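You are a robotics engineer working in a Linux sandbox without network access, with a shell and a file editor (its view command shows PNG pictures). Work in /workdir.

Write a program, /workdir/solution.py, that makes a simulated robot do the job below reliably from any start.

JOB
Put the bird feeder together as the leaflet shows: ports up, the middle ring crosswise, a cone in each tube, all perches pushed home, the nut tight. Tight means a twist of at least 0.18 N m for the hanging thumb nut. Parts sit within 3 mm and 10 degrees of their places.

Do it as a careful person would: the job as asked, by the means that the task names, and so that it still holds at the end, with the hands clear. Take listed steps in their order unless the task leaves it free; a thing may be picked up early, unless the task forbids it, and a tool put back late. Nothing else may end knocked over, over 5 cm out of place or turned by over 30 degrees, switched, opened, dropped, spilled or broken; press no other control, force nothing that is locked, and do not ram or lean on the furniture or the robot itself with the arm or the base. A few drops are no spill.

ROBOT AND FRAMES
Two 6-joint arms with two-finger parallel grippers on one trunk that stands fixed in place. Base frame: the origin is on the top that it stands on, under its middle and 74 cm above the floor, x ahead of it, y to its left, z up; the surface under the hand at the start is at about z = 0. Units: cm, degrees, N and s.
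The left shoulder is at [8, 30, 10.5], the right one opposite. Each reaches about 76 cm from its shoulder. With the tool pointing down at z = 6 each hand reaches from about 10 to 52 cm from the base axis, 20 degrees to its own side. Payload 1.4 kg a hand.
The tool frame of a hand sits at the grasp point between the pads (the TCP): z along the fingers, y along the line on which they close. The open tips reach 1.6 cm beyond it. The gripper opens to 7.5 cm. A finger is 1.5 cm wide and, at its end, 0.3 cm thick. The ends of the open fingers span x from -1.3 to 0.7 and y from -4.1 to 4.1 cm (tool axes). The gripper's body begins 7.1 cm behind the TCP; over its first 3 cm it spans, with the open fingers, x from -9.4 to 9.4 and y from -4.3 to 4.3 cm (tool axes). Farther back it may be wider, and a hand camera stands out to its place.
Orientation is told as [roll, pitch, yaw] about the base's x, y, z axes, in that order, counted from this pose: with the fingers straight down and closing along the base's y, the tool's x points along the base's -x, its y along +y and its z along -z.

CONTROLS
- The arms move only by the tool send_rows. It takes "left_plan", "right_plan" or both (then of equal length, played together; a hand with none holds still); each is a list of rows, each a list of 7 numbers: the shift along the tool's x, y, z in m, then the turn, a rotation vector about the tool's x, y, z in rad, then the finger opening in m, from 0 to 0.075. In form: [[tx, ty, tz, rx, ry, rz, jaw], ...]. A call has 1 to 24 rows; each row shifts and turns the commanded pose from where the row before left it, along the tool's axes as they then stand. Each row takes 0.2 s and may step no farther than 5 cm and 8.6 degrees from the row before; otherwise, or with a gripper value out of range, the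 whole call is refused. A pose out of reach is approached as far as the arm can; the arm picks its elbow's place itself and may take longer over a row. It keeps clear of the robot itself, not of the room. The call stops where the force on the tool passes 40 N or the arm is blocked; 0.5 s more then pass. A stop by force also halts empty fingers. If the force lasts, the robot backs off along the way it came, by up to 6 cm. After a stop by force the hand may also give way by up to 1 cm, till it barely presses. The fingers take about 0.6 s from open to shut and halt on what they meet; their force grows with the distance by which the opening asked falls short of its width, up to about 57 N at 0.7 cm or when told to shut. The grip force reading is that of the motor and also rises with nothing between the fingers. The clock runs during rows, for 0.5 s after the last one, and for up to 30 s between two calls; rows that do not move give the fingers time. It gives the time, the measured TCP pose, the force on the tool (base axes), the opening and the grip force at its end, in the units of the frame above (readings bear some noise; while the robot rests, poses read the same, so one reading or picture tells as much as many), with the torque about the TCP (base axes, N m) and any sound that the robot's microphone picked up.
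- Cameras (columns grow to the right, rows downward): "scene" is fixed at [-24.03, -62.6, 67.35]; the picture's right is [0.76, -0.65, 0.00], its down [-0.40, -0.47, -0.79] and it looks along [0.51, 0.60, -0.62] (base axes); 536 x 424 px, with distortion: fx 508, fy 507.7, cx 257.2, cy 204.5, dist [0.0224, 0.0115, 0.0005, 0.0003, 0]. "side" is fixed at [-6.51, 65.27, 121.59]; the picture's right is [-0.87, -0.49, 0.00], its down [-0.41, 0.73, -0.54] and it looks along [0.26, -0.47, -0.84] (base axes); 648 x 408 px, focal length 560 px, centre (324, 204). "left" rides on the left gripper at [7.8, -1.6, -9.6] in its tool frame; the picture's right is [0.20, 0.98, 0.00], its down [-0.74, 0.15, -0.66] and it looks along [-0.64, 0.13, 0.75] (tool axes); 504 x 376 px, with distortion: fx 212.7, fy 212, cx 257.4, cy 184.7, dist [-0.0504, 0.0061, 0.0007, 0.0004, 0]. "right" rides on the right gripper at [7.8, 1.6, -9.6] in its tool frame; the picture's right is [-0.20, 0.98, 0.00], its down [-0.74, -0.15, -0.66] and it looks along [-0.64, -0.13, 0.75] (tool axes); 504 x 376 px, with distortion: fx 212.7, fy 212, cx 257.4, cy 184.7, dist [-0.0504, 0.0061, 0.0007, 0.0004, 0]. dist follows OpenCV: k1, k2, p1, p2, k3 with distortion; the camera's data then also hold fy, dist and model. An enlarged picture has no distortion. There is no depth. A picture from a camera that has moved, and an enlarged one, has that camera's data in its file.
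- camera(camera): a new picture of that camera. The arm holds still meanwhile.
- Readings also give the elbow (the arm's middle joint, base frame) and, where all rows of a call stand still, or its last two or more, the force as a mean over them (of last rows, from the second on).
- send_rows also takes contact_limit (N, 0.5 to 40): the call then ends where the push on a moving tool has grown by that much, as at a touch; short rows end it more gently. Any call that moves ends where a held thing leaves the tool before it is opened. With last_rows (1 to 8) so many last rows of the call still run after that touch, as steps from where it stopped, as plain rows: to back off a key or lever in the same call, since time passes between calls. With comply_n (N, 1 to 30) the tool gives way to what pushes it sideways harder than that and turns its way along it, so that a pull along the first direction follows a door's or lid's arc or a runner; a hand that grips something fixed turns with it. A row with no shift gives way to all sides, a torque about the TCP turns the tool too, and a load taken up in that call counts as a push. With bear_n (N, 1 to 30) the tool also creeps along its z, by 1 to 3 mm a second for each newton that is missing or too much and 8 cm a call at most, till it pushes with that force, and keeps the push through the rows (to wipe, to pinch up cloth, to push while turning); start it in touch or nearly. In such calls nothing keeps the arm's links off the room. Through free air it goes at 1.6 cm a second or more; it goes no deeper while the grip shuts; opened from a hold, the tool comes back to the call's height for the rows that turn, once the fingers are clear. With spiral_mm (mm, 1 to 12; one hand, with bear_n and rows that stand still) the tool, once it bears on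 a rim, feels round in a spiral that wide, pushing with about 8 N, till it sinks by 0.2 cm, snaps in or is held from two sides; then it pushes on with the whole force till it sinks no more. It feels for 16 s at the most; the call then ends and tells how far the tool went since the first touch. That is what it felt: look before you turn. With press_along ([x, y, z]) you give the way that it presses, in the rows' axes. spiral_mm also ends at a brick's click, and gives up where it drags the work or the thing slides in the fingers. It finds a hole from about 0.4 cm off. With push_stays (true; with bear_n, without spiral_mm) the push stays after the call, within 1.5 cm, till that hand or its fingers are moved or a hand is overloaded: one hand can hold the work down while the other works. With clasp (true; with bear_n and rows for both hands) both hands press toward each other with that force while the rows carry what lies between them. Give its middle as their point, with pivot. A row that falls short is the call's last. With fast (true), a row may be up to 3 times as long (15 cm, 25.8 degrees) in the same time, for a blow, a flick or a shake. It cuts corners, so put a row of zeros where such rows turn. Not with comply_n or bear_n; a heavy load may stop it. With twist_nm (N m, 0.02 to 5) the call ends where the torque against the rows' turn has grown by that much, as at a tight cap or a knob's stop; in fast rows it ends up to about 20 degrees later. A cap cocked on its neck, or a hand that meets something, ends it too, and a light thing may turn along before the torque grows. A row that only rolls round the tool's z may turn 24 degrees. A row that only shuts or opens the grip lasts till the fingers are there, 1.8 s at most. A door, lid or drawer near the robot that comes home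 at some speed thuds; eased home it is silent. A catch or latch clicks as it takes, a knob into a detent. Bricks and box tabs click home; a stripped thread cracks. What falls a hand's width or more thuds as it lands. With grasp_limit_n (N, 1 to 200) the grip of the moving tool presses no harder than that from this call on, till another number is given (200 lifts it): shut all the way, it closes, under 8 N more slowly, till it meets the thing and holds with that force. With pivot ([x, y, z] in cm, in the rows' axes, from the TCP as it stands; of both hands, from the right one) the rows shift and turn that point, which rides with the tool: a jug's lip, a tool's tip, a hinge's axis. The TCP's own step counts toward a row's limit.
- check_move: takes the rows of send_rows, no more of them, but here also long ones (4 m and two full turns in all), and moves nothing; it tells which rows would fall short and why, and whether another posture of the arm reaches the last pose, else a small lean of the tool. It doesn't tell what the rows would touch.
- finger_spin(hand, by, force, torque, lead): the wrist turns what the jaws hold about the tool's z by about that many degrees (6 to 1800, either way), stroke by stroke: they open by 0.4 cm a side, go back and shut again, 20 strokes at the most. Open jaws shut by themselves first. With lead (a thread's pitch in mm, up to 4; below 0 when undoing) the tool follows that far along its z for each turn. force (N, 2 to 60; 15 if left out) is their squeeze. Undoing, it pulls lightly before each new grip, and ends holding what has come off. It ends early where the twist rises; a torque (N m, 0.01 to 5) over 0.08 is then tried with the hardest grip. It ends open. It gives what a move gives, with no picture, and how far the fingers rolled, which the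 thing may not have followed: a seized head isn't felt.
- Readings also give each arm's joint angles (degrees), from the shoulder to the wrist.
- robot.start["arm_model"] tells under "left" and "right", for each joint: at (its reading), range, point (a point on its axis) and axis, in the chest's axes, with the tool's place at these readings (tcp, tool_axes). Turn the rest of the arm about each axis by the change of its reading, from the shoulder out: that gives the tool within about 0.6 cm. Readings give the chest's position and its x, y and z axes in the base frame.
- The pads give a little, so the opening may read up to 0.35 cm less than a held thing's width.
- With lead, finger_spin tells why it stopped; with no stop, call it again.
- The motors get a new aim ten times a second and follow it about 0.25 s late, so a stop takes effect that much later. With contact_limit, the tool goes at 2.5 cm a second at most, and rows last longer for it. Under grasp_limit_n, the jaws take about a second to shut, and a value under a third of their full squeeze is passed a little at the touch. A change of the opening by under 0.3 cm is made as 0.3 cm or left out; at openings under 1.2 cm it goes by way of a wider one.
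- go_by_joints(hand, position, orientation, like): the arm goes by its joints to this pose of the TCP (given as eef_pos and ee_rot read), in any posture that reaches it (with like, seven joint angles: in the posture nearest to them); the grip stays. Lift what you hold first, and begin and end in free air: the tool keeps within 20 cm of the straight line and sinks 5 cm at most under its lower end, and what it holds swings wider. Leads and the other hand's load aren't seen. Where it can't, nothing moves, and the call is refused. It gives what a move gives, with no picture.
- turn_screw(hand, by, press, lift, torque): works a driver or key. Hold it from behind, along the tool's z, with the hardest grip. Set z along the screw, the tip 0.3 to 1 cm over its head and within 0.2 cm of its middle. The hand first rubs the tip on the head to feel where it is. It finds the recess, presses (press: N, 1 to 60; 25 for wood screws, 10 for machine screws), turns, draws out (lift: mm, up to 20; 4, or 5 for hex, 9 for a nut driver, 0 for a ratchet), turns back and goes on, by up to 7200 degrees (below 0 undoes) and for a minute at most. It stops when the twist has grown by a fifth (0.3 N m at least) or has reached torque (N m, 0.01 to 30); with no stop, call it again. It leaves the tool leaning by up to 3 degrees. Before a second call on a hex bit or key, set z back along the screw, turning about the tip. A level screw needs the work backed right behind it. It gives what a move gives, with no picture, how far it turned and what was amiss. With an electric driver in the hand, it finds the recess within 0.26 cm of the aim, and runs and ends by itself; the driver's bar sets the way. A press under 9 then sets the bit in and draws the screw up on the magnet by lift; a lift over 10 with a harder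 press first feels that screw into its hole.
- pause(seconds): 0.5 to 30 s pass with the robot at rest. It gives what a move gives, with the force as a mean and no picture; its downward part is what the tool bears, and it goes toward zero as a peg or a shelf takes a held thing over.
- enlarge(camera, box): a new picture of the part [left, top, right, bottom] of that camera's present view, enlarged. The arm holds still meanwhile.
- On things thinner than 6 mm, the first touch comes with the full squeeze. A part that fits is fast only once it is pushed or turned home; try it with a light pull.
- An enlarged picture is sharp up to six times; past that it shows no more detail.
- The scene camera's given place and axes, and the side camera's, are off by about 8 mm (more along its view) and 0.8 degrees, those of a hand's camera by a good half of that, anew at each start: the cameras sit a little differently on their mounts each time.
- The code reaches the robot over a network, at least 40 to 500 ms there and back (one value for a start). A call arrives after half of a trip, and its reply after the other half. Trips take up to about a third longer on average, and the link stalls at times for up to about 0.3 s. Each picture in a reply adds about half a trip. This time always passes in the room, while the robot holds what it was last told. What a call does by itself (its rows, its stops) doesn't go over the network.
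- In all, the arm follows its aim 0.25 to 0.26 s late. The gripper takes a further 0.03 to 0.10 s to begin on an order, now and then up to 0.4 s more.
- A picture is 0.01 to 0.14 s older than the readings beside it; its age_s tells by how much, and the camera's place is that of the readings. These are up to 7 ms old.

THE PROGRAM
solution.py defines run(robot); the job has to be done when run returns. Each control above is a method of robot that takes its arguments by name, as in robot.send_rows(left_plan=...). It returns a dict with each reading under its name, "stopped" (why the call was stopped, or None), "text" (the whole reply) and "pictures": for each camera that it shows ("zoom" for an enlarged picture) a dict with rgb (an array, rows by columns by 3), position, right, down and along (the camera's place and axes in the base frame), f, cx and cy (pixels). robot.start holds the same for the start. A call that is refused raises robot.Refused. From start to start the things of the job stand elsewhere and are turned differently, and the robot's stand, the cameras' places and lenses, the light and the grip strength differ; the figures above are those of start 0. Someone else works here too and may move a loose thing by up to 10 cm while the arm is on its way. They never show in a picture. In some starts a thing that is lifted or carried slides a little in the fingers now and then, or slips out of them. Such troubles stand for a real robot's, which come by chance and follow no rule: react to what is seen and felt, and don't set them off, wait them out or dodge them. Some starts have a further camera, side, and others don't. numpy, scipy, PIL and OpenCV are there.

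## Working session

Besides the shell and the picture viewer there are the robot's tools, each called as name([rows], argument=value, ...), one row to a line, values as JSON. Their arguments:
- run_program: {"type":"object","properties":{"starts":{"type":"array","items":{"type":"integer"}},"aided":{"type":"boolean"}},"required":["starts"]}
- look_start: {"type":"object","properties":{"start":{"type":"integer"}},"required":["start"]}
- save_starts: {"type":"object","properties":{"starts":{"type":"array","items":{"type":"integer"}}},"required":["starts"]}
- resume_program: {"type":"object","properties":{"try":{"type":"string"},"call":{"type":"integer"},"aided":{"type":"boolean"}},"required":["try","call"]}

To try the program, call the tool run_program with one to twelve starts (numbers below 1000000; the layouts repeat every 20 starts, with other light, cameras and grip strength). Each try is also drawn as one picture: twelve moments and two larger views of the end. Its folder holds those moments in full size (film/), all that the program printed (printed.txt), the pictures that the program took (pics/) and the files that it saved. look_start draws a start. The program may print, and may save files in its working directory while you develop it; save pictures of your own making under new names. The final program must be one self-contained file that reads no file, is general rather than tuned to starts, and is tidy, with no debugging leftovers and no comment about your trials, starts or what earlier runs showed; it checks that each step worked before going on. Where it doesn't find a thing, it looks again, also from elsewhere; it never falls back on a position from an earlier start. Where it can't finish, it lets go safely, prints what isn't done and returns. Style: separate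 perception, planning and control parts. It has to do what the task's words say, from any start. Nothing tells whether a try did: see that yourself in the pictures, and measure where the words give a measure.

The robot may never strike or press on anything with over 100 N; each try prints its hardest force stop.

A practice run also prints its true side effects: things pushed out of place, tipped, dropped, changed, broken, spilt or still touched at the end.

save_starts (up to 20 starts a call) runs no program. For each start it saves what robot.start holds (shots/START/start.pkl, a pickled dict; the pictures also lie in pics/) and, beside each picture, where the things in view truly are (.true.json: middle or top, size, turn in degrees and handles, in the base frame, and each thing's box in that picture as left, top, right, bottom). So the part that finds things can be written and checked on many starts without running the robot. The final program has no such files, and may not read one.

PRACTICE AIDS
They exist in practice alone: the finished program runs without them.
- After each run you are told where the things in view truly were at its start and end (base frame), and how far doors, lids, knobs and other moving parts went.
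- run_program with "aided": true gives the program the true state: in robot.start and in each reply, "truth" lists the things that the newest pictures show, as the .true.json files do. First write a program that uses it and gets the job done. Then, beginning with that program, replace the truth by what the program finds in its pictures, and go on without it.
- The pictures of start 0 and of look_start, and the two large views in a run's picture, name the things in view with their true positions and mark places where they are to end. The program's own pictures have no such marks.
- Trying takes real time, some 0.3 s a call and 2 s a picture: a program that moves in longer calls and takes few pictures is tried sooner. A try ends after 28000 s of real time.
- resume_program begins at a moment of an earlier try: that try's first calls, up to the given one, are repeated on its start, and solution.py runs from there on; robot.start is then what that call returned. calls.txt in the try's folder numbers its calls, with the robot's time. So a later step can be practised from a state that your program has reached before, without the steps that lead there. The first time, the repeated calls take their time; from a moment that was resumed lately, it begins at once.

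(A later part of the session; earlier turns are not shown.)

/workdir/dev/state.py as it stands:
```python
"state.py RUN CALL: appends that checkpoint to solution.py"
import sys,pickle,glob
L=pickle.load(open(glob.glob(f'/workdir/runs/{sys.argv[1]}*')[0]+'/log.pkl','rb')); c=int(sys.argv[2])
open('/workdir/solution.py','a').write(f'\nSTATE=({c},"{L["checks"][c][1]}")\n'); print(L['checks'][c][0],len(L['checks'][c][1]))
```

```bash
cd /workdir; cat src/70_work.py
```

```text
# ======================================================================================
# Control: looking round and handling things
# ======================================================================================

class Bench:
    """The two arms, what they know of the room, and the ways in which they keep that up to date."""

    def __init__(self, robot):
        self.robot = robot
        self.arms = left, right = Arm(robot, "left"), Arm(robot, "right")
        left.partner, right.partner = right, left
        self.fixed = {name: View(picture) for name, picture in robot.start["pictures"].items()
                      if name in ("scene", "side")}
        self.watching = {}              # those of them that are aligned with the hands' reckoning
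        self.scene = None
        self.surveyed = False
        self.unfound = Counter()        # the lost parts that have been searched for in vain
        DEV.arms = self.arms  # DEV

    def make_way(self, arm, postures):
        """Takes the other arm aside if it is near any of these postures."""
        other = arm.partner
        if any(q is None for q in postures):
            raise Trouble(f"no fitting posture for the {arm.name} arm")
        if min(arms_gap(arm, q, other.q) for q in postures) < 2.5:
            self.go(other, sidestep(Space(other, self.scene, partner=[arm.q, *postures])), polite=False)

    def go(self, arm, q, polite=True):
        """Takes the arm to a posture through free air."""
        if q is None:
            raise Trouble(f"no fitting posture for the {arm.name} arm")
        if polite:
            self.make_way(arm, [q])
        arm.anchor()
        space = Space(arm, self.scene)
        way = space.route(arm.q_goal, q, 2.5) or space.route(arm.q_goal, q, 1.2)
        if way is None:
            raise Trouble(f"no free way for the {arm.name} arm")
        self.follow(arm, way)
        arm.trim()

    def follow(self, arm, way):
        """Goes through the waypoints, with an eye on the base where they lead near it."""
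        rod = balls(transform(self.scene.base.place, np.linspace(0 * Z, ROD_TOP * Z, 8)), 0)
        for goal in way:
            start = arm.q_goal
            for end in np.linspace(start, goal, int(travel(start, goal) / 22) + 2)[1:]:
                hands = np.concatenate([Body(arm, mid).hand for mid in np.linspace(arm.q_goal, end, 3)])
                if gap_between(hands, rod) < (10 if arm.calibrated else 13) and travel(start, goal) > 1:
                    self.check_base()
                arm.sweep([end], rest=0)

    def check_base(self):
        """Makes sure that the base still stands where it did, if any camera can see it."""
        base = self.scene.base
        points = base.points[::40]
        bodies = {arm: Body(arm, arm.q, arm.width).all for arm in self.arms}
        options = []
        riding = {arm: arm.prospect(arm.place, arm.width) for arm in self.arms if arm.calibrated}
        for camera, view in {**self.watching, **riding}.items():
            spheres = np.concatenate([body for arm, body in bodies.items() if arm is not camera]
                                     + [balls(part.points[::4], 0.6) for part in self.scene.parts if part.carrier])
            seen = unhidden(points, view, view.blinds) & ~screened(points, view.eye, spheres)
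            options.append((seen.mean() + 0.15 * (camera in self.arms), camera))
        share, camera = max(options, key=lambda option: option[0])
        if share > 0.5:
            pose = base_shift(base, camera.look() if camera in self.arms else self.look_from(camera, self.round_base()))
            if pose is not None:
                base.pose = pose
                raise Trouble("the base has been moved")
        else: DEV.notes.append(("shift", DEV.calls, "none", 0, 0, np.zeros(3)))  # DEV

    def look_from(self, name, points=None):
        """A picture of a fixed camera, enlarged to frame the points if there are any."""
        view = take_picture(self.robot, name, None if points is None else self.fixed[name].frame(points))
        view.pose = self.fixed[name].pose
        DEV.view(None, view, DEV.last)  # DEV
        return view

    def align_cameras(self):
        """Shifts the fixed cameras so that they show the base where it is reckoned to be."""
        base, self.watching = self.scene.base, {}
        for name, camera in self.fixed.items():
            score, pose = match_base(base, self.look_from(name, self.round_base()), 8, 0.25)
            print("   align", name, round(score, 2), pose[:3, 3] - base.place[:3, 3])  # DEV
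            if score > 0.25:
                camera.move(base.place @ inverse(pose))
                self.watching[name] = camera

    def round_base(self):
        """Points of the room within which the base may be moved."""
        return np.concatenate([self.scene.base.points[::40] + offset for offset in lattice(X, Y, 8, 8)])

    def look_round(self, postures):
        """Views from those of each arm's postures that it can get to."""
        views = []
        for arm, wanted in postures.items():
            for q in tour(arm.q, wanted) + [arm.home]:
                space = Space(arm, self.scene)
                way = space.route(arm.q_goal, q, 3.5) if space.clearance(q) > 1 else None
                if way:
                    self.follow(arm, way)
                    play({arm: []}, 1)
                    views.append(arm.look())
        return views

    def table_points(self, arm):
        """Points of the table on this arm's side of the base."""
        points = TABLE[::12, ::12].reshape(-1, 3) + Z
        aside = (points[:, 1] - self.scene.base.place[1, 3]) * np.sign(arm.foot[1])
        return points[(aside > -8) & (aside < 52) & (points[:, 0] > 12) & (points[:, 0] < 52)
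                      & (norm(points - arm.foot, axis=1) < 56)]

    def spot_base(self):
        """Roughly where the base stands. If need be the hands turn on the spot to look for it."""
        for angle in (0, 35, -70):
            for arm in self.arms:
                arm.swing(arm.goal[:3, 3], angle)
            views = [self.look_from(name) for name in self.fixed]
            for arm in self.arms:
                views.append(arm.look())
                arm.lens.free = views[-1].free
            if (dish := spot_dish(views)) is not None:
                return dish
        raise Trouble("the base is nowhere to be seen")

    def survey(self):
        """Looks all over the table, calibrates the arms by it, and finds what stands there."""
        scene = self.scene = self.scene or Scene(self.arms, Part(BASE, shift(self.spot_base())))
        dish = scene.base.place[:3, 3]
        self.align_cameras()
        front = max(arm.motors.forward(arm.home)[0, 3] for arm in self.arms) + 13
        wall = (front, 0, 15) + lattice(Y, Z / 4, 70, 2)
        scene.fixtures = np.r_[wall, (35, 0, 3.5) + lattice(X / 3, Y, 70, 2),
                               dish + Shape(lathe([(7, 0), (7, ROD_TOP), (0, ROD_TOP)])).sample(600)]
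        rod = dish + np.outer((10, 18, 25), Z)
        spaces = [Space(arm, scene) for arm in self.arms]
        views = self.look_round({space.arm: survey_postures(space, self.table_points(space.arm), 12)
                                 + survey_postures(space, rod, 3, (40, 65)) for space in spaces})
        self.check_base()
        pairs = match_views(views)
        for arm, calibration in zip(self.arms, calibrate_arms(self.arms, views, pairs)):
            arm.adopt(*calibration)
        self.reframe(np.eye(4), views)
        leaning = find_base(views, 2)
        scene.base.pose = shift(leaning[:3, 3] * (1, 1, 0))
        self.reframe(scene.base.pose @ turn(Z, heading(leaning[:3, 0])) @ inverse(leaning), views)
        board = find_leaflet(triangulate(views, pairs))
        scene.leaflet = wall if board is None else board
        self.take_stock(views)
        self.align_cameras()
        self.surveyed = True

    def reframe(self, change, views):
        for arm in self.arms:
            arm.chain.move(change)
            for view in views:
                if view.hand == arm.name:
                    arm.locate(view)

    def take_stock(self, views):
        """Finds the trays, makes sure of the known parts, and seeks the others."""
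        scene = self.scene
        scene.trays = max(find_trays(views), scene.trays, key=len)
        for part in scene.parts[1:]:
            guess = find_lying(part, best_views(views, part.middle, 5))
            part.pose = guess.pose
            if guess.support < part.kind.proof:
                scene.lose(part)
        for anyhow, kind in itertools.product((False, True), dict.fromkeys(KIT)):
            for guess in seek(kind, anyhow, views, scene) if scene.lost[kind] else ():
                scene.parts.append(identify(kind, guess.pose, views))
        change = np.eye(4) if self.surveyed else table_tilt(scene)
        self.reframe(change, views)
        for part in scene.parts:
            part.pose = scene.rested(part.kind, change @ part.pose)
        scene.note_fixtures()
        self.unfound = scene.lost
        print("   lost", [kind.name for kind in scene.lost.elements()])  # DEV

    def search(self):
        """Looks all over the table again, and stands up any ring that has tumbled."""
        known = [part for part in self.scene.parts if not part.tumbled]
        for arm in self.arms:
            self.go(arm, arm.home)
        self.take_stock(self.look_round({arm: survey_postures(Space(arm, self.scene), self.table_points(arm), 12)
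                                         for arm in self.arms}))
        for ring in [part for part in self.scene.parts if part.kind in RINGS and part not in known]:
            for turns_left in (3, 2, 1, 0):
                if self.inspect_ring(ring) and ring.tumbled and turns_left and from_above(self.scene, [ring], self.arms)[0]:
                    self.put(self.fetch([ring], self.arms), spare_place(self.scene, ring))
                else:
                    break

    def square_up(self):
        """Finds the base's place, and how its square rod is turned, from several sides."""
        base, whole, tops = self.scene.base, [], []
        for arm, aside in itertools.product(self.arms, (-20, 15)):
            marks = transform(base.place, np.outer((0, 12, ROD_TOP), Z))
            wanted = direction(heading(arm.foot - marks[0]) + aside)
            q = lookout(Space(arm, self.scene), marks, (24, 32),
                        lambda eye: 1 - angle_between((eye - marks[0]) * (1, 1, 0), wanted) / 60)
            if q is not None:
                self.go(arm, q)
                self.check_base()
                whole.append(arm.look(base.surroundings(2)))
                tops.append(arm.look(transform(base.place, np.outer((14, 26), Z))))
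        if len(whole) < 2:
            raise Trouble("the base can't be seen from two sides")
        guess = find_stack(base, whole, 3, 90)
        if guess.support < BASE.proof:
            raise Trouble("the base isn't where it was")
        rods = [Guess(BASE.shape, guess.pose @ turn(Z, yaw), doubt(0.1, [0.3, 0.3, 8]))
                for yaw in range(-45, 45, 15) if base.kind is BASE]
        for rod in rods:
            fit([rod], tops, 0.12)
        print("   yaw", guess.pose[:3, 3], round(guess.support, 2), [(round(heading(g.pose[:3, 0])), round(float(g.support), 2)) for g in rods])  # DEV
        best = max(rods, key=lambda rod: rod.support, default=guess)
        base.pose = shift(guess.pose[:3, 3] * (1, 1, 0)) @ turn(Z, heading(best.pose[:3, 0]))

    def views_of(self, arm, points, distances, liking, count=1):
        """Enlarged pictures of the points from up to so many different sides."""
        middle, views = points.mean(0), []

        def novelty(eye):
            return liking(eye) * (min([40] + [angle_between(eye - middle, view.eye - middle) for view in views]) / 40) ** 2

        for _ in range(count):
            q = lookout(Space(arm, self.scene), points, distances, novelty)
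            if q is not None:
                self.go(arm, q)
                views.append(arm.look((points[:, None] + cube(2, 2)).reshape(-1, 3)))
        return views

    def views_over(self, points):
        """Close views from above of points on the table."""
        middle = points.mean(0)
        for arm in sorted(self.arms, key=lambda arm: norm(arm.foot - middle)):
            if views := self.views_of(arm, points, (17, 30), lambda eye: unit(eye - middle)[2], 2):
                return views
        raise Trouble("no hand can look at a part from above")

    def inspect_nut(self, nut):
        """Takes a close look at how the nut lies."""
        views = self.views_over(nut.middle + lattice(X, Y, 2, 2))
        guess = find_loose_nut(self.scene.under(nut.middle), views)
        if guess.support < NUT.proof:
            self.scene.lose(nut)
            raise Trouble("the nut isn't where it was")
        nut.pose = guess.pose

    def inspect_ring(self, ring):
        """Takes a close look at how a ring lies and which perches it has; tells whether it is there."""
        views = self.views_over(transform(ring.place, np.linspace((-7, 0, 2), (7, 0, 2), 5)))
        guess = find_ring(self.scene.under(ring.middle), views)
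        if guess.support < RING.proof + 0.05:
            self.scene.lose(ring)
            return False
        seen = identify(RING, guess.pose, views)
        ring.kind, ring.pose = seen.kind, self.scene.rested(seen.kind, seen.pose)
        return True

    def see_lying(self, arm, part):
        """Corrects the place of a part that lies before the arm's camera."""
        guess = find_lying(part, [arm.look(part.surroundings(1.8))])
        if guess.support < max(part.kind.proof, 0.42):
            self.scene.lose(part)
            raise Trouble(f"the {part.kind.name} isn't where it was")
        part.place = guess.pose

    def see_held(self, part):
        """Corrects the place of a part in the fingers."""
        guess = find_held(part, part.carrier.look(part.surroundings(0.8)))
        if guess.support < part.kind.proof or not part.carrier.grips(part):
            raise Trouble(f"the {part.kind.name} doesn't sit in the fingers")
        part.place = guess.pose

    def grasp(self, arm, part):
        arm.set_jaw(0, grasp_limit_n=part.kind.squeeze)
        if part.kind is PERCH and arm.width > PERCH.width + 0.16:      # its fork is caught too
            print("   width", arm.width)  # DEV
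            arm.set_jaw(opening_for(PERCH))
            arm.line(shift(0.2 * Z) @ arm.goal @ shift(0.2 * X))
            arm.set_jaw(0)
        if not arm.grips(part):
            print("   width", arm.width)  # DEV
            if arm.width < 0.3:
                self.scene.lose(part)
            arm.set_jaw(opening_for(part.kind))
            raise Trouble(f"the fingers missed the {part.kind.name}")
        part.origin, part.taken_by, part.carrier = part.place, arm.place, arm
        part.reset_in_hand()

    def take(self, arm, part, tool):
        """Picks a part up with the hand in that pose."""
        grasp = inverse(part.place) @ tool
        arm.set_jaw(viewing_opening(part.kind))
        self.make_way(arm, [arm.chain.reach(HOVER @ tool), arm.chain.reach(tool)])
        self.go(arm, arm.chain.reach(HOVER @ tool))
        self.see_lying(arm, part)
        tool = part.place @ grasp
        arm.jaw = opening_for(part.kind)
        arm.line(HOVER @ tool, rest=1)
        with arm.backing_out():
            arm.settle(tool, 0.12)
            self.grasp(arm, part)
            arm.line(HOVER @ tool, rest=1)
        self.see_held(part)

    def fetch(self, parts, arms):
        """Takes the handiest of these parts from above."""
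        ease, arm, part, tool = from_above(self.scene, parts, arms)
        if not ease:
            for part in parts:
                self.scene.lose(part)
            raise Trouble("no part that is needed next can be grasped")
        print("   fetch", arm.name, round(ease, 2))  # DEV
        self.take(arm, part, tool)
        return part

    def let_go(self, part, way_out):
        """Opens the fingers and takes the hand off by that shift."""
        arm = part.carrier
        part.pose, part.carrier = part.place, None
        arm.set_jaw(opening_for(part.kind))
        arm.line(way_out @ arm.goal)
        arm.jaw = OPEN

    def put(self, part, place):
        """Sets a held part down."""
        arm, tool = part.carrier, place @ inverse(part.pose)
        self.make_way(arm, [arm.chain.reach(HOVER @ tool), arm.chain.reach(tool)])
        self.go(arm, arm.chain.reach(HOVER @ tool))
        with suppress(Trouble):
            self.see_held(part)
            if Space(arm, self.scene, without=[part]).comfort(shift(0.5 * Z) @ place @ inverse(part.pose)):
                tool = place @ inverse(part.pose)
        arm.touch_down(tool)
        self.let_go(part, HOVER)
        part.pose = place
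```

```bash
cd /workdir; cat src/80_job.py
```

```text
# ======================================================================================
# The job
# ======================================================================================

ATTEMPTS = 8
MOST_STROKES = 45
TIGHT = 0.28                            # N m, well over what the nut needs
FLEX = 0.055                            # cm for each N by which two arms bend beyond their readings


class Assembly(Bench):
    """Builds the feeder in the order of the leaflet."""

    def __init__(self, robot):
        super().__init__(robot)
        self.over_rod = False           # whether a part has come near the rod since the last was seated
        self.skew = None                # how the two arms' reckonings differed when they last looked together

    def loose(self, *kinds):
        """The loose parts of the first of these kinds of which there are any."""
        for _ in range(3):
            for kind in kinds:
                parts = [part for part in self.scene.parts if part.kind is kind and not part.tumbled]
                if parts:
                    return parts
            self.search()
        raise Trouble(f"no {kinds[0].name} to be found")

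    def sight_socket(self, perch, ring, mouth, loose):
        """The socket's mouth as the perch's arm has to reckon it, and the perch's tip from there."""
        own = perch.carrier.look(np.r_[perch.points, [ring.middle]])
        other = ring.carrier.look(np.r_[perch.points, ring.surroundings(0)])
        seen_perch, seen_ring, self.skew = relate(perch, ring, own, other, None if loose else self.skew, loose)
        if seen_perch.support < 0.9 * PERCH.proof or seen_ring.support < RING.proof:
            raise Trouble("a perch and its ring aren't to be seen together")
        if loose:
            perch.place = seen_perch.pose
        e = inverse(seen_ring.pose @ mouth) @ seen_perch.pose; print("   rel", e[:3, 3], np.degrees(e[:2, 2]))  # DEV
        return seen_ring.pose @ mouth, (inverse(seen_ring.pose @ mouth) @ seen_perch.pose)[:3, 3]

    def press(self, perch, socket, stages):
        """Presses the perch into the socket with one (force, depth) after the other."""
        pusher, holder = perch.carrier, perch.carrier.partner
        for force, depth in stages:
            tool = socket @ shift(-(depth + FLEX * force) * Z) @ inverse(perch.pose)
            pusher.exert(-force * socket[:3, 2], socket[:3, 3])
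            holder.exert(force * socket[:3, 2], socket[:3, 3])
            play({pusher: pusher.path_through([tool]), holder: [holder.q_goal]}, 1)

    def start_perch(self, perch, ring, mouth):
        """Gets the perch's tip into the socket, whose pose it returns.

        A perch that slides right in under a light push hasn't been taken by the fit, so it is started anew.
        """
        pusher, socket, slides = perch.carrier, ring.place @ mouth, 0
        for attempt in range(12):
            pusher.settle(socket @ shift((0.8 if attempt else 1.3) * Z) @ inverse(perch.pose))
            socket, tip = self.sight_socket(perch, ring, mouth, True)
            if norm(tip[:2]) < 0.3:
                pusher.settle(socket @ shift(0.3 * Z) @ inverse(perch.pose), 0.1)
                self.press(perch, socket, [(0, 0.3), (4, 0.5)])
                _, tip = self.sight_socket(perch, ring, mouth, False)
                if tip[2] < -0.95 and slides < 2:
                    slides += 1
                    self.press(perch, socket, [(0, 0), (0, -1), (0, -2)])
                    pusher.line(socket @ shift(PERCH_CLEAR * Z) @ inverse(perch.pose))
                elif norm(tip[:2]) < 0.18 and tip[2] < -0.16:
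                    return socket
                else:
                    self.press(perch, socket, [(0, 0)])
        raise Trouble("a perch didn't find its socket")

    def measure_perch(self, ring, side):
        """How deep the perch is in its socket, as the free hand sees it; 0 if it isn't there."""
        arm, socket = ring.carrier.partner, ring.place @ socket_pose(side, 0)
        marks, eyes, depth = transform(socket, np.outer((0.5, 3, 5.5), Z)), [], 0
        blinds = [(RING.shape, ring.place), *hand_shapes(ring.carrier.place, ring.carrier.width)]

        def liking(eye):
            return 1 - 1.5 * abs(unit(eye - marks[2]) @ socket[:3, 2]) - any(norm(eye - used) < 8 for used in eyes)

        while len(eyes) < 2 and depth < PERCH_HOME:
            self.go(arm, lookout(Space(arm, self.scene), marks, (19, 27), liking, blinds), polite=False)
            view = arm.look(np.r_[ring.surroundings(0.5), [transform(socket, 7 * Z)]])
            depth = max(depth, perch_depth(ring, side, view))
            eyes.append(view.eye)
        return depth

    def push_in(self, perch, socket, most):
        """Pushes a started perch in with up to that force and lets go of it. Returns where the hand did so."""
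        pusher = perch.carrier
        most = min(most, *(arm.strength(socket[:3, 2], socket[:3, 3]) for arm in self.arms))
        print("   most", round(most, 1))  # DEV
        with suppress(Trouble):
            self.press(perch, socket, [(0.35 * most, 0.7), (0.6 * most, 1.1), (0.8 * most, 1.4), (most, 1.5),
                                       (0.5 * most, 1.5), (3, 1.5)])
        pusher.set_jaw(opening_for(PERCH))
        self.press(perch, socket, [(0, 1.5)])
        tool = pusher.goal
        self.let_go(perch, shift(-3 * tool[:3, 2]))
        return tool

    def push_home(self, perch, ring, side, socket):
        """Pushes a started perch in, and again harder while it is seen to stand out too far."""
        pusher, before = perch.carrier, ring.kind
        tool = self.push_in(perch, socket, PERCH_PUSH)
        self.scene.lose(perch)
        ring.kind = RINGS[RINGS.index(before) + 1]
        for most in (31, 35, 35, None):
            depth = self.measure_perch(ring, side)
            if not depth:
                ring.kind = before
                raise Trouble("a perch isn't in its socket")
            if depth >= PERCH_HOME:
                return
            if most:
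                self.go(pusher, pusher.chain.reach(tool @ shift(-3 * Z)), polite=False)
                pusher.set_jaw(opening_for(PERCH))
                pusher.settle(tool)
                self.grasp(pusher, perch)
                tool = self.push_in(perch, socket, most)
        print(f"Not done: a perch stands {10 * (SOCKET_DEPTH - depth):.0f} mm short of home.")

    def fit_perch(self, ring):
        """Fetches a perch with the other hand and pushes it home in a held ring."""
        holder, pusher = ring.carrier, ring.carrier.partner
        side = 180 if ring.kind is RING else 0
        perch = self.fetch([part for part in self.scene.parts if part.kind is PERCH], [pusher])
        if perch.pose[0, 2] > 0:
            about = shift(PERCH_LENGTH * Z) @ turn(X, 180)
            perch.pose, perch.origin = perch.pose @ about, perch.origin @ about
        holder.set_jaw(0, grasp_limit_n=200)
        place, mouth = meeting(self.scene, ring, perch, side)
        self.go(holder, holder.chain.reach(place @ inverse(ring.pose)))
        self.see_held(ring)
        self.go(pusher, pusher.chain.reach(ring.place @ mouth @ shift(3 * Z) @ inverse(perch.pose)), polite=False)
        with pusher.backing_out():
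            socket = self.start_perch(perch, ring, mouth)
        self.push_home(perch, ring, side, socket)

    def ready_ring(self):
        """A ring with both its perches."""
        if self.loose(*RINGS[::-1])[0].kind is not FULL_RING:
            self.loose(PERCH)
            ring = self.fetch(self.loose(*RINGS[::-1]), self.arms)
            while ring.kind is not FULL_RING:
                self.fit_perch(ring)

    def take_for_rod(self, kind, seat):
        """Gets such a part into a hand in a way that suits the rod; returns it and its yaw there."""
        for least in (0.28, 0, 0, 0):
            parts = self.loose(kind)
            if kind is NUT:
                self.inspect_nut(parts[0])
            if kind is FULL_RING and parts[0].carrier is None:
                if not self.inspect_ring(parts[0]) or parts[0].kind is not kind or parts[0].tumbled:
                    raise Trouble("a ring doesn't stand there with both its perches")
            ways = threading_ways(self.scene, kind, self.scene.base.place @ seat)
            print("   ways", len(ways), round(ways[0][0], 2), ways[0][1].name, round(ways[0][3]))  # DEV
            if parts[0].carrier is None:
                ease, arm, part, part.pose, grasp, yaw = handiest(self.scene, parts, ways)
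                if ease > least or ease > CHANCE.uniform(0.5, 1.2) * from_above(self.scene, parts, self.arms)[0]:
                    self.take(arm, part, part.pose @ grasp)
                    return part, yaw
                parts = [self.fetch(parts, self.arms)]
            places = (staging_place(self.scene, parts[0], arm, grasp) for _, arm, grasp, _ in ways[::8])
            place = next((place for place in places if place is not None), None)
            self.put(parts[0], spare_place(self.scene, parts[0]) if place is None else place)
        raise Trouble(f"no way to take the {kind.name} to the rod")

    def see_base(self, arm, angle=16):
        """Corrects the place of the base, which may have turned by up to that angle."""
        base = self.scene.base
        guess = find_stack(base, [arm.look(base.surroundings(2.5))], angle=angle)
        if guess.support < BASE.proof:
            raise Trouble("the base isn't where it was")
        base.pose = shift(guess.pose[:3, 3] * (1, 1, 0)) @ turn(Z, heading(guess.pose[:3, 0]))

    def take_places(self, arm, tools):
        """Brings a hand to the first of its poses at the rod, and the other where it sees the rod from the side."""
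        foot, postures = self.scene.base.place[:3, 3], [arm.chain.reach(tool) for tool in tools]
        self.make_way(arm, postures)
        self.go(arm, postures[0])

        def liking(eye):
            return (0.4 + 0.6 * abs(unit((eye - foot) * (1, 1, 0)) @ tools[0][:3, 1]) ** 2
                    - abs(eye[2] - ROD_TOP + 4) / 60 - max(0, 20 - norm((eye - foot)[:2])) / 15)

        marks = foot + np.r_[np.linspace(0 * Z, (ROD_TOP + 3) * Z, 12), ROD_TOP * Z + lattice(X, Y, 1.5, 1.5)]
        self.go(arm.partner, lookout(Space(arm.partner, self.scene, partner=postures), marks, (20, 32), liking), False)
        self.see_base(arm.partner)

    def sight_rod(self, part, height, skew=None):
        """The base's foot, by the rod at that height, as the arm that holds the part has to reckon it."""
        arm, base = part.carrier, self.scene.base
        points = np.r_[part.surroundings(0.3), transform(base.place, np.outer((height, max(height - 5, 0)), Z))]
        own, other = arm.look(points), arm.partner.look(points)
        seen_part, seen_base, self.skew = relate(part, base, own, other, skew, height=height)
        if seen_part.support < 0.7 * part.kind.proof or seen_base.support < BASE.proof:
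            raise Trouble(f"the {part.kind.name} and the rod aren't to be seen together")
        part.place = seen_part.pose
        foot = transform(seen_base.pose, height * Z) - height * Z
        print("   rel", part.place[:3, 3] - foot, np.degrees(part.place[:2, 2]))  # DEV
        return foot

    def thread(self, part, yaw):
        """Gets the held part onto the rod's tip. Returns the base's foot as its arm reckons it."""
        arm, foot, entry = part.carrier, self.scene.base.place[:3, 3], ROD_TOP - part.kind.bore
        trial = NUT_START + 0.3 if part.kind is NUT else entry - 0.8    # from there it comes off freely
        for attempt in range(8):
            arm.settle(holding(part, foot + (ROD_TOP + (0.5 if attempt else 1.2)) * Z, yaw))
            foot = self.sight_rod(part, ROD_TOP)
            if attempt and norm((part.place[:3, 3] - foot)[:2]) < 0.3:
                arm.settle(holding(part, foot + (entry + 0.25) * Z, yaw), 0.1)
                arm.line(holding(part, foot + trial * Z, yaw), 2)
                if arm.lag[2] > 0.3:
                    arm.bear_down((2, 0), part.middle)
                rod, spot = self.sight_rod(part, ROD_TOP, self.skew), part.place[:3, 3]
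                if norm((spot - rod)[:2]) < 0.6 and spot[2] < entry + min(foot[2] - 0.3, rod[2] - 0.2):
                    return foot
        raise Trouble(f"the {part.kind.name} didn't go over the rod")

    def feel_down(self, part, foot, heights, yaw):
        """Lowers a part from height to height; tells whether it went freely all the way."""
        for height in heights:
            part.carrier.line(holding(part, foot + height * Z, yaw), 5)
            if part.carrier.lag[2] > 0.55:
                print("   jam", height, part.carrier.lag)  # DEV
                return False
        return True

    def lower(self, part, foot, height, yaw, firmness=1.0):
        """Brings a threaded part down over the rod's shoulder to its seat at that height."""
        arm, start, force = part.carrier, part.place[2, 3] - foot[2], firmness * part.kind.press
        heights = np.arange(min(ROD_SHOULDER + 0.9, start), max(ROD_SHOULDER - 2.2, height + 0.8), -0.7)
        for twist in (0, 6, -6, 12, -12):
            if self.feel_down(part, foot, heights, yaw + twist):
                break
        else:
            raise Trouble(f"the {part.kind.name} sticks on the rod")

        def sink(rise, speed):
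            arm.line(holding(part, foot + min(height + rise, start) * Z, yaw + twist), speed)

        sink(1.1, 6)
        if part.kind is TUBE:
            foot = self.sight_rod(part, height)
        sink(0.7, 3)
        sink(0.3, 2)
        arm.exert(-min(force, 3) * Z, part.middle)
        sink(0.1, 2)
        arm.bear_down((0.6 * force, force, 0.4 * force, 0) if force > 3 else (0,), part.middle)

    def stroke(self, arm, spot, degrees, force):
        """Bears down on the gripped nut, so that the base stays put, and turns it; tells if it got tight."""
        arm.bear_down((0.4 * force, force), spot + Z)
        tight = arm.swing(spot, degrees, 25, twist_nm=TIGHT)
        print("   stroke", DEV.calls, tight, arm.lag, arm.force, arm.torque, [(t["centre"], t["yaw"], t["tilt"]) for t in DEV.true("base")])  # DEV
        arm.bear_down((0.4 * force, 0), spot + Z)
        return tight

    def leave(self, part):
        """Lets go of a part on the rod, where it has yet to be seen."""
        self.scene.lose(part)
        self.scene.unchecked = Part(part.kind, inverse(self.scene.base.place) @ part.place)
        self.let_go(part, shift(-min(part.kind.width / 2 + 3.3, 6) * part.carrier.place[:3, 2]))

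    def bring(self, kind, seat):
        """Fetches such a part and leaves it on the rod."""
        if self.scene.lost - self.unfound:
            self.search()
        if kind is FULL_RING:
            self.ready_ring()
        part, yaw = self.take_for_rod(kind, seat)
        arm, foot, height = part.carrier, self.scene.base.place[:3, 3], seat[2, 3]
        heights = np.linspace(ROD_TOP + 2.5, height, 5)
        yaws = stroke_range(self.scene, arm, inverse(part.pose), heights) if kind is NUT else [yaw]
        self.take_places(arm, [holding(part, foot + z * Z, yaws[0]) for z in heights]
                         + [holding(part, foot + height * Z, yaw) for yaw in yaws[::-6]])
        self.over_rod = True
        self.see_held(part)
        print("   palm", palm_gap(part).round(2))  # DEV
        with arm.backing_out():
            foot = self.thread(part, yaws[0])
            if height < ROD_TOP - 12 and palm_gap(part) < 0.6:
                raise Trouble(f"the {kind.name} sits too deep in the hand")
            if kind is not NUT:
                self.lower(part, foot, height, yaw)
        if kind is NUT:
            arm.line(holding(part, foot + height * Z, yaws[0]), 2)
            self.stroke(arm, foot + height * Z, 0.7 * (yaws[-1] - yaws[0]), 7)
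        self.leave(part)

    def reseat(self, kind, seat, place, firmness):
        """Takes hold of a part that is on the rod but off its seat, and presses it there."""
        _, arm, grasp, yaw = threading_ways(self.scene, kind, self.scene.base.place @ seat)[0]
        spin = yaw - heading(place[:3, 0])
        part = Part(kind, place @ turn(Z, spin - wrapped(spin, kind.period)))
        tool = shift(place[:3, 3]) @ turn(Z, heading(part.place[:3, 0])) @ grasp
        self.take_places(arm, [tool @ shift(-5 * Z), tool])
        with arm.backing_out():
            arm.settle(tool)
            self.grasp(arm, part)
        self.scene.parts.append(part)
        self.see_held(part)
        self.lower(part, self.sight_rod(part, seat[2, 3]), seat[2, 3], yaw, firmness)
        self.leave(part)

    def see_threaded(self, kind, seat):
        """The pose of such a part on the rod, or None. Unless it is plainly seated, more views are taken."""
        base = self.scene.base
        part = Part(kind, base.place @ seat)
        marks = np.r_[part.middle + lattice(X, Y, kind.radius, kind.radius), [part.middle + 4 * Z, base.middle]]
        for count in (1, 2):
            views = [view for arm in self.arms for view in self.views_of(
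                arm, marks, (17, 32), lambda eye: 1 - abs(unit(eye - part.middle)[2] - 0.3) / 3, count)]
            if not views:
                raise Trouble("the rod can't be seen")
            guess = find_threaded(part, base, views)
            place = guess.pose if guess.support > max(kind.proof, 0.39) and tint(kind, guess.pose, views) > 0.25 else None
            if place is not None and is_seated(kind, inverse(part.place) @ place):
                break
        self.scene.unchecked = None if place is None else Part(kind, inverse(base.place) @ place)
        return place

    def mount(self, kind, height, angle):
        """Puts such a part on the rod, unless it is there already, and sees to it that it sits right."""
        base, seat = self.scene.base, shift(height * Z) @ turn(Z, angle)
        if not self.over_rod or not self.scene.lost[pieces_of(kind)[0]] or self.see_threaded(kind, seat) is None:
            self.bring(kind, seat)
        for firmness in (1.4, 1.8, 2.2):
            self.see_base(max(self.arms, key=lambda arm: norm(arm.place[:2, 3] - base.middle[:2])))
            place = self.see_threaded(kind, seat)
            print("   TRUE", [(t["name"][-5:], t["centre"], t["yaw"], t["tilt"]) for t in sorted(DEV.truth or [], key=lambda t: -t["centre"][2] - 99 * ("base" in t["name"])) if norm(t["centre"][:2] - base.middle[:2]) < 3][:3])  # DEV
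            if place is None:
                break
            if is_seated(kind, inverse(base.place @ seat) @ place):
                self.scene.pile(kind, seat, place[2, 3] - height)
                self.over_rod = False
                return
            self.reseat(kind, seat, place, firmness)
        raise Trouble(f"the {kind.name} isn't on its seat")

    def tighten(self):
        """Screws the nut down, stroke by stroke, till it is tight on the washer."""
        base = self.scene.base
        options = [(stroke_range(self.scene, arm, grasp_of(NUT, 0, tilt), (NUT_SEAT, NUT_START)), arm, tilt)
                   for arm in self.arms for tilt in (60, 52, 68)]
        yaws, arm, tilt = max(options, key=lambda option: len(option[0]))
        spot = transform(base.place, (NUT_SEAT + NUT_START) / 2 * Z)
        print("   strokes", arm.name, tilt, yaws[0], yaws[-1])  # DEV
        self.take_places(arm, [grasp_of(NUT, yaw, tilt, spot) for yaw in np.linspace(yaws[-1], yaws[0], 7)])
        stops, weight = 0, 16
        for _ in range(MOST_STROKES):
            views = [arm.look(spot + cube(2.5, 2.5))]
            arm.swing(spot, yaws[0] - heading(arm.goal[:3, 2]))
            nut, gap = find_screwed_nut(spot, base, views + [arm.look(spot + cube(2.5, 2.5))])
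            if nut.support < NUT.proof:
                raise Trouble("the nut isn't to be seen on the rod")
            spot, down = nut.pose[:3, 3], gap - self.scene.rise < 0.3
            arm.settle(grasp_of(NUT, yaws[0], tilt, spot), 0.12)
            arm.set_jaw(0, grasp_limit_n=40)
            stops = stops + 1 if self.stroke(arm, spot, yaws[-1] - yaws[0], weight if down else 7) else 0
            arm.set_jaw(opening_for(NUT))
            if _ % 5 == 4: DEV.check(self, "stroke%d" % _)  # DEV
            if down:
                before = heading(base.place[:3, 0])
                self.see_base(arm.partner, 90)
                if abs(wrapped(heading(base.place[:3, 0]) - before, 180)) > 12:     # it has turned along
                    weight = min(weight + 4, 26)
            if stops > 1:
                DEV.nut = arm, spot, yaws, tilt  # DEV
                arm.set_jaw(OPEN)
                if not down:
                    raise Trouble("the nut sticks above the washer")
                return
        raise Trouble("the nut doesn't get tight")

    def free_hands(self):
        """Sets down what the hands hold."""
        for arm in self.arms:
            part, arm.push = self.scene.held_by(arm), NO_PUSH
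            if part is None or arm.width < 0.3 or arm.jaw:
                arm.set_jaw(max(arm.jaw, arm.width + 1.8))
                self.scene.lose(part)
            elif norm((part.middle - self.scene.base.middle)[:2]) < 1.5 and part.place[2, 3] < ROD_TOP - 0.3:
                self.leave(part)
            else:
                part.reset_in_hand()
                self.put(part, spare_place(self.scene, part) if part.kind in RINGS else part.origin)
            arm.jaw = OPEN

    def persist(self, step, *arguments):
        """Does a step; after trouble it frees the hands, finds the base anew and does the step again."""
        for attempt in range(ATTEMPTS):
            try:
                if attempt and self.surveyed:
                    self.free_hands()
                    self.square_up()
                return step(*arguments)
            except Trouble as trouble:
                print("!!", DEV.calls, trouble)  # DEV
                DEV.check(self, "trouble")  # DEV
                last = trouble
        raise last

    def withdraw(self):
        """Frees both hands and takes them clear of the feeder."""
        for _ in range(3):
            with suppress(Trouble):
                self.free_hands()
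        for arm in self.arms:
            with suppress(Trouble):
                self.go(arm, arm.home)


def run(robot):
    job = Assembly(robot)
    steps = [("finding the parts", job.survey), ("finding the rod", job.square_up),
             *((f"mounting a {step[0].name}", job.mount, *step) for step in LEAFLET),
             ("tightening the nut", job.tighten)]
    try:
        while steps:
            job.persist(*steps[0][1:])
            del steps[0]
        print("The feeder is put together and its nut is tight.")
    except Trouble as trouble:
        print(f"Stopped, as {trouble}. Not done: {', '.join(step[0] for step in steps)}.")
    if job.scene:
        job.withdraw()
```

```bash
cd /workdir; cat dev/t121.py; cat dev/main.py; cat dev/build.sh; cat dev/res.sh
```

```text
"calibration with the shift taken up by the joints"
from t111 import *
def calib3(arms,views,pairs,mode,foot=1e-4,dz=.4,damp=0):
    N=18
    arm_doubt=np.r_[np.radians([2,1,1,4,4,4]),CAMERA_DOUBT,1.5,1.5,dz,np.ones(3)*foot]
    play=np.radians([0.1,0.05,0.05,0.05,0.1,0.1])
    stiffness=np.r_[np.tile(arm_doubt,2),np.tile(play,len(views))]**-2
    values=np.zeros(len(stiffness)); by_arm,by_view=values[:2*N].reshape(-1,N),values[2*N:].reshape(-1,6)
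    for scale in np.r_[np.geomspace(0.05,0.0015,12),[0.0015]*12]:
        poses,cr=[],np.zeros((len(views),6,len(values)))
        for i,view in enumerate(views):
            k=[a.name for a in arms].index(view.hand); v=by_arm[k]
            chain,mount=arms[k].motors,nudged(arms[k].mount,v[6:12])
            q=view.q+v[:6]+chain.sag(view.q)+by_view[i]
            if mode=='foot':
                pose,bj=chain.jacobian(q,mount); pose=shift(v[12:15])@pose; bd=np.eye(6,3)
            else:
                at=view.q if mode=='told' else q
                for _ in range(8 if mode=='true' else 1):
                    G=np.linalg.solve(chain.jacobian(at)[1],np.eye(6,3)); at=q+G@v[12:15]
                pose,bj=chain.jacobian(q+G@v[12:15],mount); bd=bj@G
            poses.append(shift(v[15:])@pose)
            bm=np.kron(np.eye(2),pose[:3,:3]@mount[:3,:3].T)
            cr[i,:,N*k:N*k+N]=np.c_[bj,bm,bd,np.eye(6,3)]; cr[i,:,2*N+6*i:][:,:6]=bj
        C,sl,misses=np.zeros((6*len(views),)*2),np.zeros(6*len(views)),[]
        for i,j,rays in pairs:
            b,p,m=epipolar_system(poses[i],poses[j],*rays,scale); pl=np.r_[6*i:6*i+6,6*j:6*j+6]; C[np.ix_(pl,pl)]+=b; sl[pl]+=p; misses.append(m)
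        cr=cr.reshape(-1,len(values)); values-=np.linalg.solve(cr.T@C@cr+np.diag(stiffness),cr.T@sl+stiffness*values)
    m=np.concatenate(misses)
    return dict(cost=((by_view/play)**2).sum(),data=np.log1p((m/.0015)**2).sum()/4,med=np.degrees(np.median(abs(m))),by_arm=by_arm,by_view=by_view,poses=poses)
if __name__=='__main__':
  for run in sys.argv[2:]:
    L,V,pairs=cached(run); arms=list(L['arms'].values()); print(run,len(V))
    for mode in sys.argv[1].split(','):
        r=calib3(arms,V,pairs,mode); a=r['by_arm']
        print('  ',mode,'%.0f %.0f %.3f'%(r['cost'],r['data'],r['med']),*[f'| {np.degrees(v[:6])} d{v[12:15]}' for v in a])

def main(robot):
    global ATTEMPTS
    b=DEV.restore(robot); again=b is not None and getattr(b,'label','').startswith('trouble')
    if b is None: b=Assembly(robot); b.step=0
    steps=[(b.survey,),(b.square_up,)]+[(b.mount,*s) for s in LEAFLET]+[(b.tighten,)]
    if again and b.surveyed: b.persist(lambda:(b.free_hands(),b.square_up()))
    try:
        while b.step<min(len(steps),globals().get('LAST',99)):
            ATTEMPTS=3 if b.step==14 else 6
            b.persist(*steps[b.step]); b.step+=1; DEV.check(b,'step%d'%b.step)
    except Trouble as t: print('!! GAVE UP',t)
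    b.withdraw(); print('END step',b.step)
#!/bin/bash
# build.sh [experiment.py]: development build with logging
cd /workdir; cat src/*.py dev/devlog.py $@ > solution.py; python3 -m py_compile solution.py; date
#!/bin/bash
# res.sh RUN CALL [exp]
cd /workdir; dev/build.sh ${3:-dev/main.py}; python3 dev/state.py $1 $2
```

```bash
cd /workdir/dev; cat t111.py | head -30; ls *.pkl 2>/dev/null | head; ls /tmp/*.pkl 2>/dev/null | head; cat devlog.py
```

```text
"calibration with extra terms"
from t110 import *
import os
def cached(run):
    f=f'/tmp/cal_{run}.pkl'
    L=load_run(run); V=survey_views(L)
    if not os.path.exists(f): pickle.dump(match_views(V),open(f,'wb'))
    return L,V,pickle.load(open(f,'rb'))
def calib(arms,views,pairs,tilt=0,sag=0,gain=0):
    N=15+2+6+6
    arm_doubt=np.r_[np.radians([2,1,1,4,4,4]),CAMERA_DOUBT,[1.5,1.5,0.4],np.radians([tilt+1e-6]*2),[sag+1e-6]*6,[gain+1e-9]*6]
    play=np.radians([0.1,0.05,0.05,0.05,0.1,0.1])
    stiffness=np.r_[np.tile(arm_doubt,2),np.tile(play,len(views))]**-2
    values=np.zeros(len(stiffness)); by_arm,by_view=values[:2*N].reshape(-1,N),values[2*N:].reshape(-1,6)
    for scale in np.r_[np.geomspace(0.05,0.0015,12),[0.0015]*12]:
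        poses,cr=[],np.zeros((len(views),6,len(values)))
        for i,view in enumerate(views):
            k=[a.name for a in arms].index(view.hand); v=by_arm[k]
            chain,mount=arms[k].motors,nudged(arms[k].mount,v[6:12]); s=chain.sag(view.q); d=view.q-UPRIGHT_ARM
            q=view.q+v[:6]+s*(1+v[17:23])+by_view[i]+d*v[23:]
            pose,bj=chain.jacobian(q,mount); foot=chain.points[0]
            poses.append(shift(v[12:15]+foot)@make_pose(rotation(np.r_[v[15:17],0]))@shift(-foot)@pose)
            bm=np.kron(np.eye(2),pose[:3,:3]@mount[:3,:3].T)
            bt=np.vstack([np.cross([X,Y],pose[:3,3]-foot).T,np.eye(3,2)])
            cr[i,:,N*k:N*k+N]=np.c_[bj,bm,np.eye(6,3),bt,bj*s,bj*d]; cr[i,:,2*N+6*i:][:,:6]=bj
        C,sl,misses=np.zeros((6*len(views),)*2),np.zeros(6*len(views)),[]
        for i,j,rays in pairs:
            b,p,m=epipolar_system(poses[i],poses[j],*rays,scale); pl=np.r_[6*i:6*i+6,6*j:6*j+6]; C[np.ix_(pl,pl)]+=b; sl[pl]+=p; misses.append(m)
        cr=cr.reshape(-1,len(values)); values-=np.linalg.solve(cr.T@C@cr+np.diag(stiffness),cr.T@sl+stiffness*values)
    m=np.concatenate(misses)
perches.pkl
/tmp/cal_029_start105.pkl
/tmp/cal_029_start98.pkl
/tmp/cal_036_start123.pkl
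/tmp/cal_036_start125.pkl
/tmp/cal_036_start125_82.pkl
/tmp/cal_036_start127.pkl
/tmp/cal_036_start129.pkl
/tmp/col.pkl
/tmp/lin_036_start125_82.pkl

import pickle as _pk, time as _time, io as _io, base64 as _b64, zlib as _zl, traceback as _tb
class _Dev:
    def __init__(s): s.views=[]; s.moves=[]; s.tag=''; s.truth=None; s.calls=0; s.t0=_time.time(); s.reply=None; s.fits=[]; s.notes=[]; s.checks={}; s.arms=[]
    def view(s,arm,view,reply):
        s.calls+=1; view.h=arm.name if arm else 'fixed'; view.tag=s.tag; view.call=s.calls; view.truth=s.truth=reply.get('truth')
        view.hands=[(a.place,a.width) for a in ((arm,arm.partner) if arm else ())]
        view.index=len(s.views); s.views.append({k:(s.spool(v) if k=='rgb' else v) for k,v in view.__dict__.items() if k not in('blinds','edges','grain','hsv','free') and not k.startswith('_')})
    def spool(s,rgb):
        data=cv2.imencode('.png',rgb)[1].tobytes()
        with open('views.bin','ab') as f: at=f.tell(); f.write(data)
        return at,len(data)
    def move(s,arm,plan,options,reply):
        s.calls+=1; s.truth=reply.get('truth'); s.reply=reply
        s.moves.append(dict(call=s.calls,h=arm.name,tag=s.tag,opt=options,aim=arm.aim,told=arm.told,q=arm.q,q_goal=arm.q_goal,pose=arm.place,goal=arm.goal,d={k:v for k,v in reply.items() if k!='pictures'}))
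        extra=[l for l in reply['text'].split('\n') if not l.startswith(('left_','right_','chest','time_s','left joints allow','right joints allow','stops so far'))]
        if extra: print('   [%d]'%s.calls,arm.name,' | '.join(extra)[:200])
    def fit(s,guesses,views,marks):
        rec=dict(tag=s.tag,call=s.calls,poses=[g.pose for g in guesses],support=[g.support for g in guesses],views=[])
        for j,v in enumerate(views):
            px=[];su=[]
            for i,g in enumerate(guesses):
                m=marks[i*len(views)+j]
                if len(m)>2:
                    _,p,n,ga=project_marks(g.shape,g.pose,m,v); px.append(p); su.append(nearest_edges(v,p,n,np.hypot(.02*norm(ga,axis=1),.9))[1])
            rec['views'].append((getattr(v,'index',None),v.pose,np.concatenate(px).astype(np.float32) if px else np.zeros((0,2)),np.concatenate(su).astype(np.float16) if px else np.zeros(0)))
        s.fits.append(rec)
    def true(s,word):
        return [t for t in s.truth or [] if word in t['name']]
    def check(s,job,label):
        job.label=label; G=globals(); names={id(v):k for k,v in G.items() if isinstance(v,(Kind,Shape)) or (isinstance(v,type) and v.__module__==Kind.__module__)}
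        class P(_pk.Pickler):
            def persistent_id(p,o): return 'robot' if o is job.robot else names.get(id(o))
        for v in [a.lens for a in job.arms]+list(job.fixed.values()): v.rgb=v.rgb*0; v.__dict__.pop('hsv',0)
        f=_io.BytesIO(); P(f).dump(job); s.checks[s.calls]=(label,_b64.b64encode(_zl.compress(f.getvalue())).decode()); s.tag=label
        print('== call',s.calls,label,'t=%.0f'%(s.reply['time_s'] if s.reply else 0),'real',round(_time.time()-s.t0))
    def restore(s,robot):
        G=globals()
        if 'STATE' not in G: return None
        class U(_pk.Unpickler):
            def persistent_load(u,k): return robot if k=='robot' else G[k]
        job=U(_io.BytesIO(_zl.decompress(_b64.b64decode(STATE[1])))).load(); s.arms=job.arms; s.calls=STATE[0]
        job.__dict__.setdefault('skew',None); sc=job.scene
        if sc and not hasattr(sc,'forks'):
            sc.unchecked,sc.rise,sc.forks=None,0,[]; sc.mounted=[Part(k,shift(h*Z)@turn(Z,a)) for (k,h,a),_ in zip(LEAFLET,sc.mounted)]; sc.note_fixtures()
        return job
    def save(s,job=None):
        arms=[dict(name=a.name,offsets=a.offsets,camera=a.camera,mount=a.mount,chain=a.chain.__dict__,motors=a.motors.__dict__) for a in s.arms]
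        _pk.dump(dict(views=s.views,moves=s.moves,arms=arms,fits=s.fits,notes=s.notes,checks=s.checks),open('log.pkl','wb')); print('real',round(_time.time()-s.t0),'cpu',round(_time.process_time()),'calls',s.calls,'pics',len(s.views))
DEV=_Dev()
_print=print; _lines=[]
def print(*a,**k):
    f=_io.StringIO(); _print(*a,file=f); _lines.append(f.getvalue())
    if __name__=='sol': _print(*a)
    else: open('dev.txt','a').write(f.getvalue())
np.set_printoptions(precision=2,suppress=True,linewidth=200)
def run(robot):
    try: main(robot)
    except Exception: print(_tb.format_exc())
    DEV.save(); _print(''.join([l for l in _lines if l.startswith('==')][-1:]+[l[:110].strip()+'\n' for l in _lines if l.startswith('!!')][-4:]),''.join(_lines)[-160:])
```

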